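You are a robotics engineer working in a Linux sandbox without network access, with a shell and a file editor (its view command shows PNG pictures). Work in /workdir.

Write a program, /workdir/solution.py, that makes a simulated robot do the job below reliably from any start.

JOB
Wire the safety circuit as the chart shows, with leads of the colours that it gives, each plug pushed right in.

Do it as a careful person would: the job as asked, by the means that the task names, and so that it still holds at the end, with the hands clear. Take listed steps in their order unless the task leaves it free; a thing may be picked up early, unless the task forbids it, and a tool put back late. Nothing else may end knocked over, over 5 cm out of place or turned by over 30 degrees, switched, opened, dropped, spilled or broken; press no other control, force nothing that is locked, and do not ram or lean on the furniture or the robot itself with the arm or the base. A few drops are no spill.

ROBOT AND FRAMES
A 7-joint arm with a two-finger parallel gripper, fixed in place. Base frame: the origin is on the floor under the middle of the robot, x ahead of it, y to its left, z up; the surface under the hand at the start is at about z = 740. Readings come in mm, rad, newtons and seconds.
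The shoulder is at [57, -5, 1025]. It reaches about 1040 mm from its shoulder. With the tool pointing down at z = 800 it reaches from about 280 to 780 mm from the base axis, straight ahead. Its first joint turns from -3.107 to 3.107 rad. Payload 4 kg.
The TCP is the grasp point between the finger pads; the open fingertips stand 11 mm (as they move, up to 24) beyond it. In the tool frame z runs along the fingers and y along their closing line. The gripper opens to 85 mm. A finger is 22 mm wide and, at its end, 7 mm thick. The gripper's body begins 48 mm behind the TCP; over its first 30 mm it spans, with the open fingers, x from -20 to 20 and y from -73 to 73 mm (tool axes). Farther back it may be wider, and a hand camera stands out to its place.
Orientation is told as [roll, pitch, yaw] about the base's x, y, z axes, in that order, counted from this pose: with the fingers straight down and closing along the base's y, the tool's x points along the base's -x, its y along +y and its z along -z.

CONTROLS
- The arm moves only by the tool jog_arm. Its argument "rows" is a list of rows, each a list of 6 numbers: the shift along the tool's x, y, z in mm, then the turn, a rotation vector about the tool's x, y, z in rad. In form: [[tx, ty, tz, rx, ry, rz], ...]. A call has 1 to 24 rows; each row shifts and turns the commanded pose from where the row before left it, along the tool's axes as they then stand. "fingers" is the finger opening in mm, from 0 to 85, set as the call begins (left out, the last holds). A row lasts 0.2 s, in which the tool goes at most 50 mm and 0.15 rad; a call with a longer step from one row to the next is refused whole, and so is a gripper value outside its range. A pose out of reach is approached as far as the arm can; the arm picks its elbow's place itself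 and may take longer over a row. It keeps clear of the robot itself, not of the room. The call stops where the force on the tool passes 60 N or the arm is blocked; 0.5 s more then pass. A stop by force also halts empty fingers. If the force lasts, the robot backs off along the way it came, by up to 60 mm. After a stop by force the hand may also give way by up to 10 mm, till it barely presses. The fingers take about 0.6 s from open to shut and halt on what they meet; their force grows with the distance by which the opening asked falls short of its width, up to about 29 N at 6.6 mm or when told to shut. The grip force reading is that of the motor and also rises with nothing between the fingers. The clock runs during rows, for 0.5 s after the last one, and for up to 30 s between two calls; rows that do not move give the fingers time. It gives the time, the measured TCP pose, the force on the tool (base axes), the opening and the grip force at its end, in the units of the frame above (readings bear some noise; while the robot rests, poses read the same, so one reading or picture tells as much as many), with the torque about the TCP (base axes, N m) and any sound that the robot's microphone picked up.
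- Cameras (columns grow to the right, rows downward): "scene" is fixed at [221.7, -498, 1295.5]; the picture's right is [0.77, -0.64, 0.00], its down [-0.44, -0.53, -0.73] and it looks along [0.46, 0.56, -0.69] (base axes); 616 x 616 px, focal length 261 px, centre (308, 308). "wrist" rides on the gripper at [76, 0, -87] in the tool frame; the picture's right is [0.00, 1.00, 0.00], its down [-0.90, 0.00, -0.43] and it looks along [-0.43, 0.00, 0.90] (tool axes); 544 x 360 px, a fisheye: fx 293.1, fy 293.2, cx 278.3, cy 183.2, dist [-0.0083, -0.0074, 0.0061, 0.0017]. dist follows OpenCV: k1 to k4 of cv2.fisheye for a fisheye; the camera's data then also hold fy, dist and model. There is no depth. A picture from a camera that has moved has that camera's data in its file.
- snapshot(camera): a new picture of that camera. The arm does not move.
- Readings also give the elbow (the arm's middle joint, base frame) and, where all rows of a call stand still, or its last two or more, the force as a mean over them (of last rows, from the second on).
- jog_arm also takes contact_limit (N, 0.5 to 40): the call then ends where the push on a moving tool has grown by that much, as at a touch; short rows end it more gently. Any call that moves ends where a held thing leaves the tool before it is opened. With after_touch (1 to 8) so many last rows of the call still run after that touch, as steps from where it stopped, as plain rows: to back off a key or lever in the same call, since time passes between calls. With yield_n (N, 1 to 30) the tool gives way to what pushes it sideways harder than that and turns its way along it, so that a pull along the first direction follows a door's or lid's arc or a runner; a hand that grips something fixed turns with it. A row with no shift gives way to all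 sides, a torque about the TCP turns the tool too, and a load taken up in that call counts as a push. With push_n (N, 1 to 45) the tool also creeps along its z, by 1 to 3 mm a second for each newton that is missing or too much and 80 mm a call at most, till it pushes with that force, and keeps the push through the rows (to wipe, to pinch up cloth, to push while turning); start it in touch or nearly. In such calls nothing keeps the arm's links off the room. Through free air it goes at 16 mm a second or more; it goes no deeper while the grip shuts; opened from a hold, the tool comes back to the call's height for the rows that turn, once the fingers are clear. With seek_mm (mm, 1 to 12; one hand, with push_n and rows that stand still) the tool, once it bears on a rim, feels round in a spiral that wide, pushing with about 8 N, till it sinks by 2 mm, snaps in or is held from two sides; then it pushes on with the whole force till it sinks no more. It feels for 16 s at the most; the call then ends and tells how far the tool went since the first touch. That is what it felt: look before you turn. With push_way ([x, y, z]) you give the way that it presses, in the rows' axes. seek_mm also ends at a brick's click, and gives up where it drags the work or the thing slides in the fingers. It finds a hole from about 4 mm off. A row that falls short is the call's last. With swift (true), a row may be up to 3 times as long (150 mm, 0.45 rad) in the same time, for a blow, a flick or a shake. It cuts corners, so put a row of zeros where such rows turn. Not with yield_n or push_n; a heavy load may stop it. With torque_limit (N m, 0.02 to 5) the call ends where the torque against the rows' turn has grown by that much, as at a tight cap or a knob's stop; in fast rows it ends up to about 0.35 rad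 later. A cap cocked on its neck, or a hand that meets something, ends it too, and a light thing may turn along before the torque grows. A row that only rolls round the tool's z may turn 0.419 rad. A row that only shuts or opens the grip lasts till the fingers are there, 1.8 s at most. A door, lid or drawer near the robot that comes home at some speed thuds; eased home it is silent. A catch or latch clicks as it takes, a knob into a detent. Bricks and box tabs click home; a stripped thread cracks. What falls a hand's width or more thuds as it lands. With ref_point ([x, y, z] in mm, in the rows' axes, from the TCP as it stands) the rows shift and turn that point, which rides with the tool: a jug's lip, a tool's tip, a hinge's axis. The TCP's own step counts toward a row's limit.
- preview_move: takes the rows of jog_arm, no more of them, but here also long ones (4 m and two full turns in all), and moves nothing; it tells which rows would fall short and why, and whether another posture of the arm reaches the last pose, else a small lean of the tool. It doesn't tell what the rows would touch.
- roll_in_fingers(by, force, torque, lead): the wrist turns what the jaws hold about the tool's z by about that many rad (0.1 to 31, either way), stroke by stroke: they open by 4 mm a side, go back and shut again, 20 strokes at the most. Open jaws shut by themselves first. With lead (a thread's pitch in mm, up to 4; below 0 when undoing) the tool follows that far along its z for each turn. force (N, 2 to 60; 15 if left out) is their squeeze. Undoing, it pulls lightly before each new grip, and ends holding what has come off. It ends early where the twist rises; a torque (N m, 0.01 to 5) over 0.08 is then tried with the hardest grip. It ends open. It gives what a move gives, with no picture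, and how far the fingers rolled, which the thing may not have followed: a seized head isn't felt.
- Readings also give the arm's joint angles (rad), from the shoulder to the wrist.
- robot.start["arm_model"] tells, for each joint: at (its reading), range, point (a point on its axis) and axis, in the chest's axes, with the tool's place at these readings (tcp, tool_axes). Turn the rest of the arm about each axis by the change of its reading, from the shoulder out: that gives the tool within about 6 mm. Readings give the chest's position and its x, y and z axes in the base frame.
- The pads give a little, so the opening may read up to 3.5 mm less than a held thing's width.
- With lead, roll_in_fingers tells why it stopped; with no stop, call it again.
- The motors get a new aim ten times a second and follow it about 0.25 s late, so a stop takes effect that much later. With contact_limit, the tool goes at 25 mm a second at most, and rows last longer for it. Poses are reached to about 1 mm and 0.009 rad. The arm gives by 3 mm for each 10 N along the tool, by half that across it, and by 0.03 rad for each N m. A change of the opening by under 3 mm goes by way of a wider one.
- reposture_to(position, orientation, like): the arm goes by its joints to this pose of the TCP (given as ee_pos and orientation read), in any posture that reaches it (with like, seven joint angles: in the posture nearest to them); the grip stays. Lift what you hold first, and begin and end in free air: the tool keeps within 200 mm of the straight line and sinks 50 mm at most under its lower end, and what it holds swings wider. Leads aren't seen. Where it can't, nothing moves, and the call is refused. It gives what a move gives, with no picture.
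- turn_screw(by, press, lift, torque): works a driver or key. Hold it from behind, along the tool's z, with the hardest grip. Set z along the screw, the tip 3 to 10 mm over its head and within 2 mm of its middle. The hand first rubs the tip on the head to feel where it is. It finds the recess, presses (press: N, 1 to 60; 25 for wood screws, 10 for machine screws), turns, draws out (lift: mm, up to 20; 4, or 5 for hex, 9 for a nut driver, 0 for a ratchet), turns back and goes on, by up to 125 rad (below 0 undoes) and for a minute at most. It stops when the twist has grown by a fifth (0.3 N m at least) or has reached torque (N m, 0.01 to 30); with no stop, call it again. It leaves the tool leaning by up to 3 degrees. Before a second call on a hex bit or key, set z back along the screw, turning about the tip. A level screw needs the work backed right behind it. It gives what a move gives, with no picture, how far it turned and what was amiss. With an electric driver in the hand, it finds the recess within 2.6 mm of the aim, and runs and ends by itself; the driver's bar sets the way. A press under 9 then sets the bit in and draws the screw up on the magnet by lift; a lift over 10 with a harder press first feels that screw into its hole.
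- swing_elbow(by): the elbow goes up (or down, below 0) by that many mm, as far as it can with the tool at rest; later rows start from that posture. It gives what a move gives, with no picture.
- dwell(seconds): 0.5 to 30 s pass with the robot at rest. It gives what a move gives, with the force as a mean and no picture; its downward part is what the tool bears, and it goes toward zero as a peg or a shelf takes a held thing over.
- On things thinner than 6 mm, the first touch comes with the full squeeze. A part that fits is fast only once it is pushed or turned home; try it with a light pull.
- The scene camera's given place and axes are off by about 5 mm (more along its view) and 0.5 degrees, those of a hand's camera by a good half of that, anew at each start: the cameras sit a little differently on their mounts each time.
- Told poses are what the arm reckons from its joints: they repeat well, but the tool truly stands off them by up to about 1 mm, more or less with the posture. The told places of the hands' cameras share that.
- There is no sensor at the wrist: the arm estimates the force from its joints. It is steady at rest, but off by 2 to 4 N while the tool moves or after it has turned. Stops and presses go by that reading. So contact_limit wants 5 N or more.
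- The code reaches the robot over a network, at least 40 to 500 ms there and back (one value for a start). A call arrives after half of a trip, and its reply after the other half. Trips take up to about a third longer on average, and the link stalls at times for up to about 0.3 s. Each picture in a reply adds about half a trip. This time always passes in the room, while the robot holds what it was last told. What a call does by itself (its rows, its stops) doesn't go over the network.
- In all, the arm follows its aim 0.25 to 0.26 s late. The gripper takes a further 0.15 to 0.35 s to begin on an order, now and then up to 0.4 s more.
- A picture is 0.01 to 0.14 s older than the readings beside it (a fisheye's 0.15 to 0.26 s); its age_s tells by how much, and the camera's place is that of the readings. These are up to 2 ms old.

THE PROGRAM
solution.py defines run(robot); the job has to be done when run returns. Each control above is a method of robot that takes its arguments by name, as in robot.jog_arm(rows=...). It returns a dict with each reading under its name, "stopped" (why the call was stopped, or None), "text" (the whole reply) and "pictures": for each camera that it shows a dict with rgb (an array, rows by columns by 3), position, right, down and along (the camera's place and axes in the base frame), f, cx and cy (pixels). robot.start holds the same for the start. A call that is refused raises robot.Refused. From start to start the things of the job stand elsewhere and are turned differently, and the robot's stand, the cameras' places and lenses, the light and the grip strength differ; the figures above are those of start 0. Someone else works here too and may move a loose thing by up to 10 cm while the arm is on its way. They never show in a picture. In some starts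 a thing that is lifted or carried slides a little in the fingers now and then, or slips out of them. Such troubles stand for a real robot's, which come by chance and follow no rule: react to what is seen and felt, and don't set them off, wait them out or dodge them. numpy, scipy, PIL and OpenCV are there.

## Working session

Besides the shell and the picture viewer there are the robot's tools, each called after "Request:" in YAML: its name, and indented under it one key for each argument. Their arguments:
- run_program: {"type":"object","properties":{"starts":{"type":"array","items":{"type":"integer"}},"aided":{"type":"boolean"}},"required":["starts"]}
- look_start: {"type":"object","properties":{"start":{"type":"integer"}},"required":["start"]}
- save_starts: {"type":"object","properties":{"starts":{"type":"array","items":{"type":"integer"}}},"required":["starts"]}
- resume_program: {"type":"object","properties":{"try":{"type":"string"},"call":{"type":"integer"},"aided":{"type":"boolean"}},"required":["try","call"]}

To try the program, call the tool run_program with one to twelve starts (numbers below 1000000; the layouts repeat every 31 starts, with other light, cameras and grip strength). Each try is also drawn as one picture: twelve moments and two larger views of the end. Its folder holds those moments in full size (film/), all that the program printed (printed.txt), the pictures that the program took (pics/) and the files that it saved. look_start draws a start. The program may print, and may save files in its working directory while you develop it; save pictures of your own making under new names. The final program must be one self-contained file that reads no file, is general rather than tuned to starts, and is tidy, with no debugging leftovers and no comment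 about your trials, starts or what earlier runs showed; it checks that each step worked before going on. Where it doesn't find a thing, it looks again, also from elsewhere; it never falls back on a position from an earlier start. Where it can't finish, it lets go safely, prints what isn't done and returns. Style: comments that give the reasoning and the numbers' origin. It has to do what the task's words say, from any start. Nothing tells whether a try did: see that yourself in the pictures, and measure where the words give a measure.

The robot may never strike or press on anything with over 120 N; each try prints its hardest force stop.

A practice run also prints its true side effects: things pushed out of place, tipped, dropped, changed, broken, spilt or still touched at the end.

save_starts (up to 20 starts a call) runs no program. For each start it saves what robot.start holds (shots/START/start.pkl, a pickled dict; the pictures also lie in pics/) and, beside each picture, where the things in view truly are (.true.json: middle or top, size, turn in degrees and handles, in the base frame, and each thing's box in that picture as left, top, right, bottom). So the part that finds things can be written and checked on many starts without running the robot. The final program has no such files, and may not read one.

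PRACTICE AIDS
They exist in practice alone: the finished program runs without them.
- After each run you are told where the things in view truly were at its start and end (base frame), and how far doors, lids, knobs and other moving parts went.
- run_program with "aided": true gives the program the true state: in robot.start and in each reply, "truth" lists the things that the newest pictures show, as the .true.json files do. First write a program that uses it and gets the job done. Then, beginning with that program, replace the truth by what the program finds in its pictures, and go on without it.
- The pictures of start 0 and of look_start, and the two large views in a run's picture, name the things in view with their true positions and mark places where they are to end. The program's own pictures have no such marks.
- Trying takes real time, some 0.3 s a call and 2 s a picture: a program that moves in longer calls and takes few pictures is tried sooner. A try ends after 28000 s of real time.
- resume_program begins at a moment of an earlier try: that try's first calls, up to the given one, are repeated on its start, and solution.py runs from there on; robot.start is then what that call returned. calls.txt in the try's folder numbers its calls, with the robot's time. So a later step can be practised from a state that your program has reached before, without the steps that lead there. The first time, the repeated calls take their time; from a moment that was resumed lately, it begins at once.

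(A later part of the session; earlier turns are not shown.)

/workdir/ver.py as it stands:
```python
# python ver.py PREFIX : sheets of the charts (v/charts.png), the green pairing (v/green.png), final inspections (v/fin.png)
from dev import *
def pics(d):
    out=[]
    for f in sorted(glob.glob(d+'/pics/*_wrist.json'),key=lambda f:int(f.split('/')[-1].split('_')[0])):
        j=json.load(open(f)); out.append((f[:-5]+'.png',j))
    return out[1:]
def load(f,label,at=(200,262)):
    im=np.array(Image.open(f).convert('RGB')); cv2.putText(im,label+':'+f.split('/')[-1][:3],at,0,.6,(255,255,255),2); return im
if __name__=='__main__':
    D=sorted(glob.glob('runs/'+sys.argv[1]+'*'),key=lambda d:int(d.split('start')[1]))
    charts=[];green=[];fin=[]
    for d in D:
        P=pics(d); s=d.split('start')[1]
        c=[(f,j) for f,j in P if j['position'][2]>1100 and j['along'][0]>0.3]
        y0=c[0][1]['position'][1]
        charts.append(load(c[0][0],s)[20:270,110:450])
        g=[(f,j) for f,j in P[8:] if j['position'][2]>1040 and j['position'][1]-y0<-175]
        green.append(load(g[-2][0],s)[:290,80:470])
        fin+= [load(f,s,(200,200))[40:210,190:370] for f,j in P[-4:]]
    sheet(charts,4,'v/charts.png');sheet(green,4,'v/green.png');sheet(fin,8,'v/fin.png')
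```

View /workdir/v/green.png

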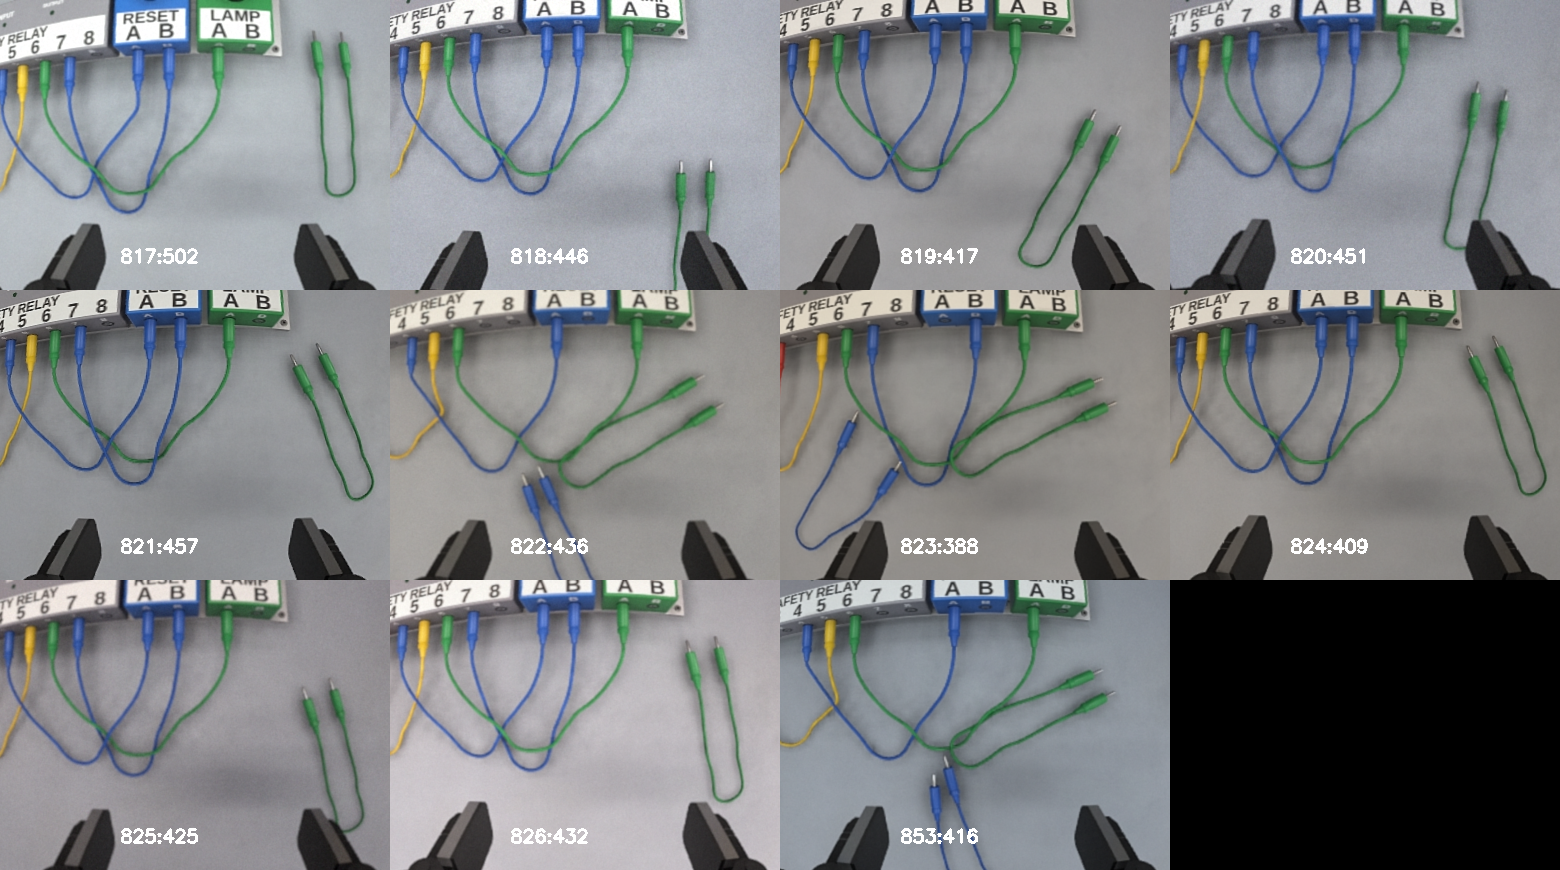

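View /workdir/v/fin.png

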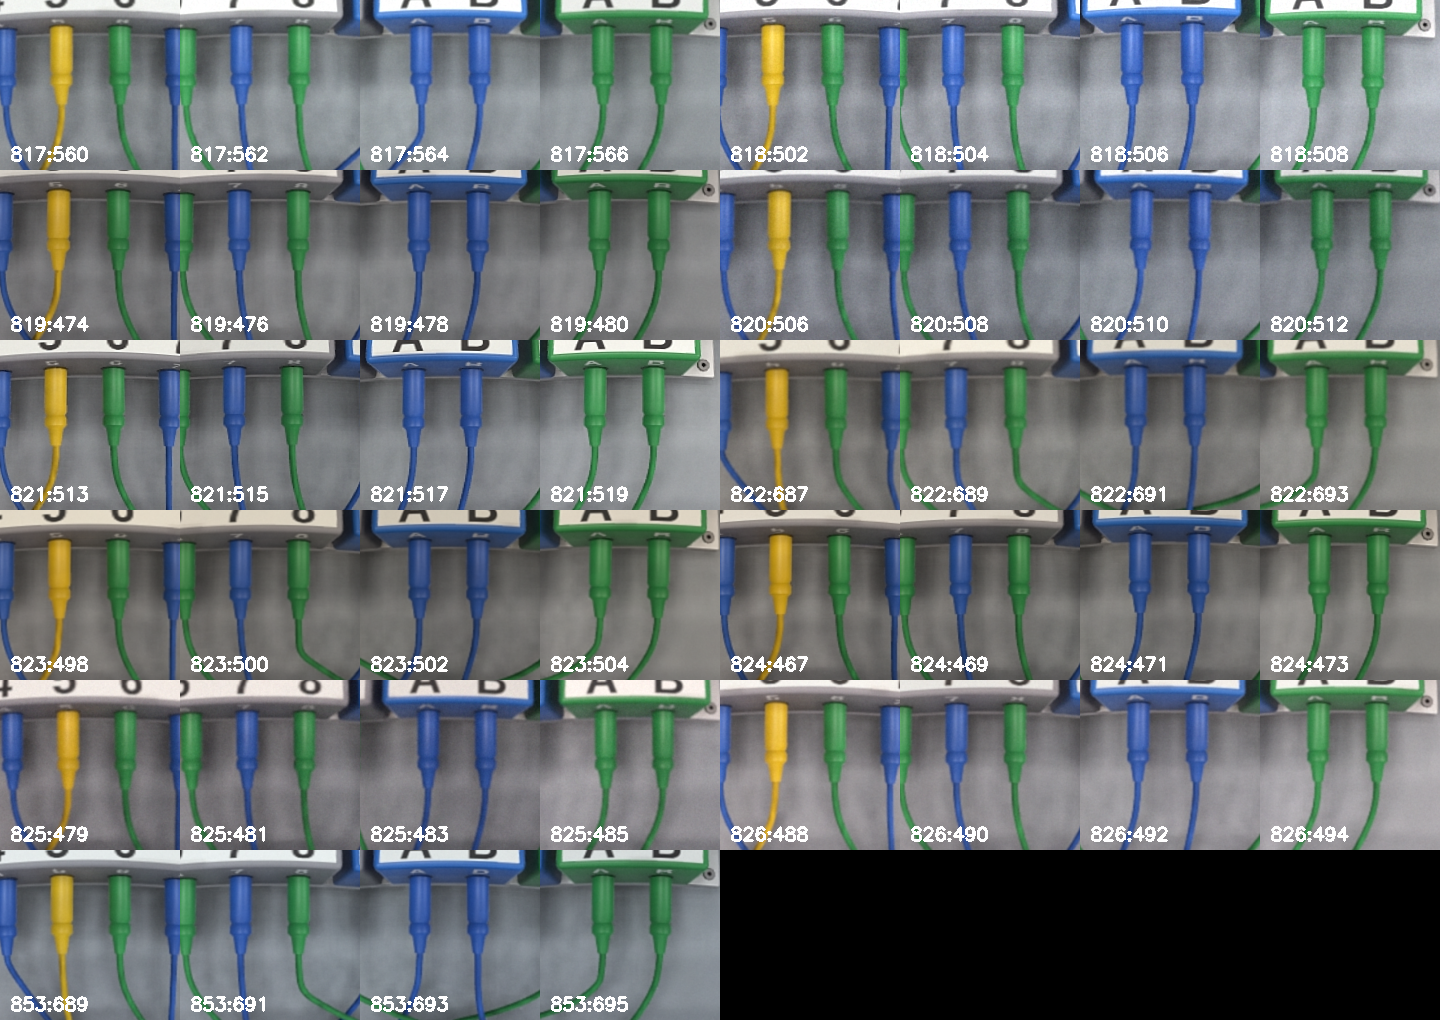

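Request:
run_program:
  starts: [827,828,829,830,831,832,833,834,835,836]

```text
start 827: the program ran to its end; ended at 1135 s after 637 calls; force stops 0; side effects: none; picture: runs/041_start827/film.png
truly, at the start (base frame, mm): red lead middle [316.0, 295.0, 745.0]; red plug middle [429.0, 300.0, 746.0], turned -98.0 degrees; red plug middle [426.0, 257.0, 746.0], turned -102.0 degrees; red lead middle [403.0, 336.0, 746.0]; red plug middle [515.0, 341.0, 746.0], turned -95.0 degrees; red plug middle [512.0, 301.0, 746.0], turned -95.0 degrees; yellow lead middle [403.0, 254.0, 743.0]; yellow plug middle [514.0, 228.0, 746.0], turned -114.0 degrees; yellow plug middle [498.0, 192.0, 746.0], turned -113.0 degrees; yellow lead middle [435.0, 172.0, 743.0]; yellow plug middle [540.0, 127.0, 746.0], turned -124.0 degrees; yellow plug middle [518.0, 94.0, 746.0], turned -124.0 degrees; blue lead middle [410.0, -43.0, 743.0]; blue plug middle [516.0, 0.0, 746.0], turned -78.0 degrees; blue plug middle [524.0, -39.0, 746.0], turned -78.0 degrees; blue lead middle [425.0, -120.0, 743.0]
truly, at the end (base frame, mm): red lead middle [483.0, 203.0, 761.0]; red plug middle [580.0, 305.0, 774.0], turned -90.0 degrees; red plug middle [580.0, 101.0, 774.0], turned -90.0 degrees; red lead middle [478.0, 256.0, 762.0]; red plug middle [580.0, 339.0, 774.0], turned 91.0 degrees; red plug middle [580.0, 169.0, 774.0], turned -90.0 degrees; yellow lead middle [472.0, 192.0, 757.0]; yellow plug middle [580.0, 252.0, 774.0], turned -89.0 degrees; yellow plug middle [580.0, 136.0, 774.0], turned -91.0 degrees; yellow lead middle [478.0, 127.0, 767.0]; yellow plug middle [580.0, 218.0, 774.0], turned -90.0 degrees; yellow plug middle [580.0, 33.0, 774.0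], turned -90.0 degrees; blue lead middle [478.0, -24.0, 765.0]; blue plug middle [580.0, 67.0, 774.0], turned -90.0 degrees; blue plug middle [580.0, -118.0, 774.0], turned -90.0 degrees; blue lead middle [472.0, -93.0, 757.0]
With a red lead, neither the plug nor its cable can be gripped.
With a red lead, neither the plug nor its cable can be gripped.
With a red lead, the plug is no longer where it was seen.
With a red lead, neither the plug nor its cable can be gripped.
All wires are made, and each plug was seen to be right in.

start 828: the program ran to its end; ended at 796 s after 450 calls; force stops 0; side effects: none; picture: runs/041_start828/film.png
truly, at the start (base frame, mm): red lead middle [626.0, 453.0, 743.0]; red plug middle [736.0, 424.0, 746.0], turned -115.0 degrees; red plug middle [719.0, 388.0, 746.0], turned -115.0 degrees; red lead middle [515.0, 291.0, 743.0]; red plug middle [629.0, 282.0, 746.0], turned -105.0 degrees; red plug middle [619.0, 243.0, 746.0], turned -105.0 degrees; yellow lead middle [472.0, 201.0, 743.0]; yellow plug middle [583.0, 172.0, 746.0], turned -115.0 degrees; yellow plug middle [566.0, 136.0, 746.0], turned -115.0 degrees; yellow lead middle [453.0, 16.0, 743.0]; yellow plug middle [559.0, 59.0, 746.0], turned -79.0 degrees; yellow plug middle [567.0, 19.0, 746.0], turned -79.0 degrees; blue lead middle [490.0, -75.0, 743.0]; blue plug middle [604.0, -62.0, 746.0], turned -94.0 degrees; blue plug middle [602.0, -102.0, 746.0], turned -94.0 degrees; blue lead middle [460.0, -209.0, 746.0]
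truly, at the end (base frame, mm): red lead middle [577.0, 203.0, 760.0]; red plug middle [680.0, 289.0, 774.0], turned -90.0 degrees; red plug middle [680.0, 119.0, 774.0], turned -90.0 degrees; red lead middle [583.0, 153.0, 763.0]; red plug middle [680.0, 255.0, 774.0], turned -90.0 degrees; red plug middle [680.0, 51.0, 774.0], turned -90.0 degrees; yellow lead middle [572.0, 143.0, 758.0]; yellow plug middle [680.0, 202.0, 774.0], turned -90.0 degrees; yellow plug middle [680.0, 85.0, 774.0], turned -90.0 degrees; yellow lead middle [579.0, 78.0, 762.0]; yellow plug middle [680.0, 168.0, 774.0], turned -90.0 degrees; yellow plug middle [680.0, -17.0, 774.0], turned -90.0 degrees; blue lead middle [578.0, -75.0, 767.0]; blue plug middle [680.0, 17.0, 774.0], turned -90.0 degrees; blue plug middle [681.0, -168.0, 774.0], turned -90.0 degrees; blue lead middle [588.0, -122.0, 760.0]
All wires are made, and each plug was seen to be right in.

start 829: the program ran to its end; ended at 783 s after 434 calls; force stops 0; side effects: none; picture: runs/041_start829/film.png
truly, at the start (base frame, mm): red lead middle [460.0, 485.0, 743.0]; red plug middle [571.0, 514.0, 746.0], turned -85.0 degrees; red plug middle [574.0, 474.0, 746.0], turned -85.0 degrees; red lead middle [414.0, 347.0, 743.0]; red plug middle [515.0, 409.0, 746.0], turned -64.0 degrees; red plug middle [521.0, 369.0, 746.0], turned -67.0 degrees; yellow lead middle [519.0, 268.0, 743.0]; yellow plug middle [611.0, 328.0, 746.0], turned -71.0 degrees; yellow plug middle [634.0, 296.0, 746.0], turned -69.0 degrees; yellow lead middle [487.0, 141.0, 743.0]; yellow plug middle [598.0, 172.0, 746.0], turned -85.0 degrees; yellow plug middle [601.0, 132.0, 746.0], turned -85.0 degrees;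 blue lead middle [484.0, 84.0, 743.0]; blue plug middle [598.0, 101.0, 746.0], turned -92.0 degrees; blue plug middle [597.0, 61.0, 746.0], turned -92.0 degrees; blue lead middle [467.0, -26.0, 743.0]
truly, at the end (base frame, mm): red lead middle [577.0, 353.0, 762.0]; red plug middle [680.0, 439.0, 774.0], turned -90.0 degrees; red plug middle [680.0, 269.0, 774.0], turned -90.0 degrees; red lead middle [582.0, 302.0, 763.0]; red plug middle [680.0, 405.0, 774.0], turned -90.0 degrees; red plug middle [680.0, 201.0, 774.0], turned -90.0 degrees; yellow lead middle [572.0, 293.0, 757.0]; yellow plug middle [680.0, 352.0, 774.0], turned -90.0 degrees; yellow plug middle [680.0, 235.0, 774.0], turned -90.0 degrees; yellow lead middle [580.0, 227.0, 760.0]; yellow plug middle [680.0, 318.0, 774.0], turned -90.0 degrees; yellow plug middle [680.0, 133.0, 774.0], turned -90.0 degrees; blue lead middle [579.0, 73.0, 762.0]; blue plug middle [680.0, 167.0, 774.0], turned -90.0 degrees; blue plug middle [680.0, -18.0, 774.0], turned -90.0 degrees; blue lead middle [572.0, 7.0, 757.0]
All wires are made, and each plug was seen to be right in.

start 830: the program ran to its end; ended at 1070 s after 468 calls; force stops 0; side effects: none; picture: runs/041_start830/film.png
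truly, at the start (base frame, mm): red lead middle [413.0, 341.0, 743.0]; red plug middle [526.0, 359.0, 746.0], turned -91.0 degrees; red plug middle [525.0, 319.0, 746.0], turned -91.0 degrees; red lead middle [497.0, 284.0, 743.0]; red plug middle [608.0, 307.0, 746.0], turned -88.0 degrees; red plug middle [610.0, 267.0, 746.0], turned -88.0 degrees; yellow lead middle [435.0, 104.0, 743.0]; yellow plug middle [530.0, 168.0, 746.0], turned -66.0 degrees; yellow plug middle [546.0, 132.0, 746.0], turned -66.0 degrees; yellow lead middle [472.0, -29.0, 744.0]; yellow plug middle [556.0, 50.0, 747.0], turned -59.0 degrees; yellow plug middle [576.0, 17.0, 747.0], turned -57.0 degrees; blue lead middle [483.0, 3.0, 746.0]; blue plug middle [591.0, -41.0, 746.0], turned -121.0 degrees; blue plug middle [567.0, -75.0, 746.0], turned -127.0 degrees; blue lead middle [508.0, -186.0, 743.0]
truly, at the end (base frame, mm): red lead middle [578.0, 204.0, 758.0]; red plug middle [680.0, 289.0, 774.0], turned -90.0 degrees; red plug middle [680.0, 119.0, 774.0], turned -90.0 degrees; red lead middle [584.0, 153.0, 759.0]; red plug middle [680.0, 255.0, 774.0], turned -90.0 degrees; red plug middle [680.0, 51.0, 774.0], turned -90.0 degrees; yellow lead middle [572.0, 145.0, 759.0]; yellow plug middle [680.0, 202.0, 774.0], turned -90.0 degrees; yellow plug middle [680.0, 85.0, 774.0], turned -90.0 degrees; yellow lead middle [580.0, 75.0, 758.0]; yellow plug middle [680.0, 168.0, 774.0], turned -90.0 degrees; yellow plug middle [680.0, -17.0, 774.0], turned -90.0 degrees; blue lead middle [580.0, -76.0, 758.0]; blue plug middle [680.0, 17.0, 774.0], turned -90.0 degrees; blue plug middle [681.0, -168.0, 774.0], turned -90.0 degrees; blue lead middle [574.0, -129.0, 759.0]
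All wires are made, and each plug was seen to be right in.

start 831: the program ran to its end; ended at 893 s after 487 calls; force stops 0; side effects: none; picture: runs/041_start831/film.png
truly, at the start (base frame, mm): red lead middle [556.0, 393.0, 743.0]; red plug middle [667.0, 420.0, 746.0], turned -86.0 degrees; red plug middle [669.0, 380.0, 746.0], turned -86.0 degrees; red lead middle [448.0, 248.0, 743.0]; red plug middle [561.0, 269.0, 746.0], turned -90.0 degrees; red plug middle [561.0, 229.0, 746.0], turned -90.0 degrees; yellow lead middle [488.0, 133.0, 745.0]; yellow plug middle [587.0, 190.0, 746.0], turned -69.0 degrees; yellow plug middle [600.0, 155.0, 747.0], turned -69.0 degrees; yellow lead middle [491.0, 115.0, 745.0]; yellow plug middle [601.0, 89.0, 746.0], turned -116.0 degrees; yellow plug middle [588.0, 51.0, 746.0], turned -113.0 degrees; blue lead middle [483.0, -90.0, 743.0]; blue plug middle [593.0, -57.0, 746.0], turned -83.0 degrees; blue plug middle [598.0, -96.0, 746.0], turned -83.0 degrees; blue lead middle [530.0, -208.0, 744.0]
truly, at the end (base frame, mm): red lead middle [578.0, 203.0, 759.0]; red plug middle [680.0, 289.0, 774.0], turned -90.0 degrees; red plug middle [680.0, 119.0, 774.0], turned -90.0 degrees; red lead middle [583.0, 153.0, 761.0]; red plug middle [680.0, 255.0, 774.0], turned -90.0 degrees; red plug middle [680.0, 51.0, 774.0], turned -90.0 degrees; yellow lead middle [583.0, 141.0, 758.0]; yellow plug middle [680.0, 85.0, 774.0], turned -90.0 degrees; yellow plug middle [680.0, 202.0, 774.0], turned -90.0 degrees; yellow lead middle [584.0, 87.0, 758.0]; yellow plug middle [680.0, 168.0, 774.0], turned -90.0 degrees; yellow plug middle [680.0, -17.0, 774.0], turned -90.0 degrees;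 blue lead middle [577.0, -75.0, 770.0]; blue plug middle [680.0, 17.0, 774.0], turned -90.0 degrees; blue plug middle [681.0, -168.0, 774.0], turned -90.0 degrees; blue lead middle [588.0, -121.0, 762.0]
All wires are made, and each plug was seen to be right in.

start 832: the program ran to its end; ended at 994 s after 495 calls; force stops 0; side effects: none; picture: runs/041_start832/film.png
truly, at the start (base frame, mm): red lead middle [462.0, 342.0, 743.0]; red plug middle [568.0, 385.0, 746.0], turned -78.0 degrees; red plug middle [576.0, 346.0, 746.0], turned -78.0 degrees; red lead middle [449.0, 228.0, 745.0]; red plug middle [547.0, 286.0, 746.0], turned -70.0 degrees; red plug middle [562.0, 246.0, 746.0], turned -72.0 degrees; yellow lead middle [442.0, 196.0, 744.0]; yellow plug middle [562.0, 188.0, 746.0], turned -99.0 degrees; yellow plug middle [542.0, 153.0, 746.0], turned -101.0 degrees; yellow lead middle [439.0, -5.0, 743.0]; yellow plug middle [548.0, 28.0, 746.0], turned -83.0 degrees; yellow plug middle [553.0, -11.0, 746.0], turned -83.0 degrees; blue lead middle [465.0, -86.0, 743.0]; blue plug middle [580.0, -74.0, 746.0], turned -94.0 degrees; blue plug middle [577.0, -114.0, 746.0], turned -94.0 degrees; blue lead middle [405.0, -198.0, 744.0]
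truly, at the end (base frame, mm): red lead middle [528.0, 202.0, 760.0]; red plug middle [630.0, 289.0, 774.0], turned -90.0 degrees; red plug middle [630.0, 119.0, 774.0], turned -90.0 degrees; red lead middle [534.0, 152.0, 759.0]; red plug middle [630.0, 255.0, 774.0], turned -90.0 degrees; red plug middle [630.0, 51.0, 774.0], turned -90.0 degrees; yellow lead middle [522.0, 143.0, 757.0]; yellow plug middle [630.0, 202.0, 774.0], turned -90.0 degrees; yellow plug middle [630.0, 85.0, 774.0], turned -90.0 degrees; yellow lead middle [530.0, 77.0, 760.0]; yellow plug middle [630.0, 168.0, 774.0], turned -90.0 degrees; yellow plug middle [630.0, -17.0, 774.0], turned -90.0 degrees; blue lead middle [529.0, -74.0, 759.0]; blue plug middle [630.0, 17.0, 774.0], turned -90.0 degrees; blue plug middle [631.0, -168.0, 774.0], turned -90.0 degrees; blue lead middle [555.0, -135.0, 761.0]
With a blue lead, the fingers did not shut on what they went for.
All wires are made, and each plug was seen to be right in.

start 833: the program ran to its end; ended at 964 s after 486 calls; force stops 0; side effects: none; picture: runs/041_start833/film.png
truly, at the start (base frame, mm): red lead middle [586.0, 534.0, 743.0]; red plug middle [698.0, 555.0, 746.0], turned -90.0 degrees; red plug middle [698.0, 515.0, 746.0], turned -90.0 degrees; red lead middle [429.0, 347.0, 748.0]; red plug middle [534.0, 393.0, 750.0], turned 119.0 degrees; red plug middle [533.0, 357.0, 746.0], turned 87.0 degrees; yellow lead middle [496.0, 378.0, 743.0]; yellow plug middle [608.0, 357.0, 746.0], turned -109.0 degrees; yellow plug middle [594.0, 319.0, 746.0], turned -113.0 degrees; yellow lead middle [475.0, 155.0, 743.0]; yellow plug middle [581.0, 198.0, 746.0], turned -79.0 degrees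; yellow plug middle [589.0, 158.0, 746.0], turned -79.0 degrees; blue lead middle [456.0, 63.0, 745.0]; blue plug middle [559.0, 111.0, 746.0], turned -78.0 degrees; blue plug middle [574.0, 64.0, 746.0], turned -82.0 degrees; blue lead middle [499.0, 14.0, 743.0]
truly, at the end (base frame, mm): red lead middle [577.0, 354.0, 760.0]; red plug middle [680.0, 439.0, 774.0], turned -90.0 degrees; red plug middle [680.0, 269.0, 774.0], turned -90.0 degrees; red lead middle [586.0, 305.0, 765.0]; red plug middle [680.0, 201.0, 774.0], turned 90.0 degrees; red plug middle [680.0, 405.0, 774.0], turned 90.0 degrees; yellow lead middle [572.0, 293.0, 757.0]; yellow plug middle [680.0, 352.0, 774.0], turned -90.0 degrees; yellow plug middle [680.0, 235.0, 774.0], turned -90.0 degrees; yellow lead middle [579.0, 227.0, 763.0]; yellow plug middle [680.0, 318.0, 774.0], turned -90.0 degrees; yellow plug middle [680.0, 133.0, 774.0], turned -90.0 degrees; blue lead middle [579.0, 73.0, 760.0]; blue plug middle [680.0, 167.0, 774.0], turned -90.0 degrees; blue plug middle [680.0, -18.0, 774.0], turned -90.0 degrees; blue lead middle [572.0, 8.0, 758.0]
With a red lead, the plug slipped on the way.
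All wires are made, and each plug was seen to be right in.

start 834: the program ran to its end; ended at 816 s after 434 calls; force stops 0; side effects: none; picture: runs/041_start834/film.png
truly, at the start (base frame, mm): red lead middle [481.0, 350.0, 743.0]; red plug middle [595.0, 343.0, 746.0], turned -104.0 degrees; red plug middle [585.0, 304.0, 746.0], turned -104.0 degrees; red lead middle [464.0, 201.0, 743.0]; red plug middle [574.0, 235.0, 746.0], turned -83.0 degrees; red plug middle [579.0, 195.0, 746.0], turned -83.0 degrees; yellow lead middle [477.0, 90.0, 743.0]; yellow plug middle [587.0, 121.0, 746.0], turned -82.0 degrees; yellow plug middle [591.0, 82.0, 746.0], turned -87.0 degrees; yellow lead middle [478.0, 15.0, 743.0]; yellow plug middle [589.0, -9.0, 746.0], turned -110.0 degrees; yellow plug middle [575.0, -47.0, 746.0], turned -114.0 degrees; blue lead middle [530.0, -150.0, 743.0]; blue plug middle [638.0, -113.0, 746.0], turned -81.0 degrees; blue plug middle [645.0, -152.0, 746.0], turned -81.0 degrees; blue lead middle [477.0, -219.0, 743.0]
truly, at the end (base frame, mm): red lead middle [577.0, 152.0, 761.0]; red plug middle [680.0, 239.0, 774.0], turned -90.0 degrees; red plug middle [680.0, 69.0, 774.0], turned -90.0 degrees; red lead middle [583.0, 103.0, 762.0]; red plug middle [680.0, 205.0, 774.0], turned -90.0 degrees; red plug middle [680.0, 1.0, 774.0], turned -90.0 degrees; yellow lead middle [572.0, 93.0, 757.0]; yellow plug middle [680.0, 152.0, 774.0], turned -90.0 degrees; yellow plug middle [680.0, 35.0, 774.0], turned -90.0 degrees; yellow lead middle [579.0, 28.0, 760.0]; yellow plug middle [680.0, 118.0, 774.0], turned -90.0 degrees; yellow plug middle [681.0, -67.0, 774.0], turned -90.0 degrees;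 blue lead middle [579.0, -124.0, 760.0]; blue plug middle [680.0, -33.0, 774.0], turned -90.0 degrees; blue plug middle [680.0, -218.0, 774.0], turned -90.0 degrees; blue lead middle [572.0, -192.0, 758.0]
All wires are made, and each plug was seen to be right in.

start 835: the program ran to its end; ended at 814 s after 446 calls; force stops 0; side effects: none; picture: runs/041_start835/film.png
truly, at the start (base frame, mm): red lead middle [429.0, 409.0, 743.0]; red plug middle [535.0, 454.0, 746.0], turned -78.0 degrees; red plug middle [540.0, 422.0, 746.0], turned -71.0 degrees; red lead middle [483.0, 400.0, 745.0]; red plug middle [593.0, 369.0, 746.0], turned -116.0 degrees; red plug middle [576.0, 334.0, 746.0], turned -116.0 degrees; yellow lead middle [418.0, 292.0, 743.0]; yellow plug middle [533.0, 284.0, 746.0], turned -104.0 degrees; yellow plug middle [523.0, 245.0, 746.0], turned -104.0 degrees; yellow lead middle [438.0, 156.0, 743.0]; yellow plug middle [554.0, 169.0, 746.0], turned -88.0 degrees; yellow plug middle [546.0, 135.0, 746.0], turned -92.0 degrees; blue lead middle [472.0, 65.0, 743.0]; blue plug middle [583.0, 45.0, 746.0], turned -108.0 degrees; blue plug middle [574.0, 7.0, 746.0], turned -113.0 degrees; blue lead middle [475.0, -55.0, 743.0]
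truly, at the end (base frame, mm): red lead middle [528.0, 302.0, 759.0]; red plug middle [630.0, 389.0, 774.0], turned -90.0 degrees; red plug middle [630.0, 219.0, 774.0], turned -90.0 degrees; red lead middle [533.0, 252.0, 763.0]; red plug middle [630.0, 355.0, 774.0], turned -90.0 degrees; red plug middle [630.0, 151.0, 774.0], turned -90.0 degrees; yellow lead middle [522.0, 243.0, 758.0]; yellow plug middle [630.0, 302.0, 774.0], turned -90.0 degrees; yellow plug middle [630.0, 185.0, 774.0], turned -90.0 degrees; yellow lead middle [529.0, 178.0, 762.0]; yellow plug middle [630.0, 268.0, 774.0], turned -90.0 degrees; yellow plug middle [630.0, 83.0, 774.0], turned -91.0 degrees; blue lead middle [529.0, 25.0, 762.0]; blue plug middle [630.0, 117.0, 774.0], turned -90.0 degrees; blue plug middle [630.0, -68.0, 774.0], turned -90.0 degrees; blue lead middle [522.0, -43.0, 757.0]
All wires are made, and each plug was seen to be right in.

start 836: the program ran to its end; ended at 866 s after 480 calls; force stops 0; side effects: none; picture: runs/041_start836/film.png
truly, at the start (base frame, mm): red lead middle [499.0, 375.0, 743.0]; red plug middle [613.0, 365.0, 746.0], turned -105.0 degrees; red plug middle [602.0, 327.0, 746.0], turned -105.0 degrees; red lead middle [435.0, 144.0, 743.0]; red plug middle [547.0, 165.0, 746.0], turned -89.0 degrees; red plug middle [547.0, 125.0, 746.0], turned -89.0 degrees; yellow lead middle [539.0, 283.0, 743.0]; yellow plug middle [644.0, 237.0, 746.0], turned -125.0 degrees; yellow plug middle [621.0, 204.0, 746.0], turned -124.0 degrees; yellow lead middle [454.0, 34.0, 743.0]; yellow plug middle [568.0, 36.0, 746.0], turned -99.0 degrees; yellow plug middle [562.0, -4.0, 746.0], turned -99.0 degrees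; blue lead middle [457.0, -67.0, 743.0]; blue plug middle [571.0, -56.0, 746.0], turned -95.0 degrees; blue plug middle [568.0, -96.0, 746.0], turned -95.0 degrees; blue lead middle [457.0, -131.0, 743.0]
truly, at the end (base frame, mm): red lead middle [578.0, 204.0, 759.0]; red plug middle [680.0, 289.0, 774.0], turned -90.0 degrees; red plug middle [680.0, 119.0, 774.0], turned -90.0 degrees; red lead middle [582.0, 153.0, 764.0]; red plug middle [680.0, 255.0, 774.0], turned -90.0 degrees; red plug middle [680.0, 51.0, 774.0], turned -90.0 degrees; yellow lead middle [572.0, 144.0, 758.0]; yellow plug middle [680.0, 202.0, 774.0], turned -90.0 degrees; yellow plug middle [680.0, 85.0, 774.0], turned -90.0 degrees; yellow lead middle [580.0, 77.0, 758.0]; yellow plug middle [680.0, 168.0, 774.0], turned -90.0 degrees; yellow plug middle [680.0, -17.0, 774.0], turned -90.0 degrees; blue lead middle [578.0, -77.0, 763.0]; blue plug middle [680.0, 17.0, 774.0], turned -90.0 degrees; blue plug middle [681.0, -168.0, 774.0], turned -90.0 degrees; blue lead middle [572.0, -143.0, 758.0]
All wires are made, and each plug was seen to be right in.
```

```bash
cd /workdir && python ver.py 041
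```

```text
(no output)
```

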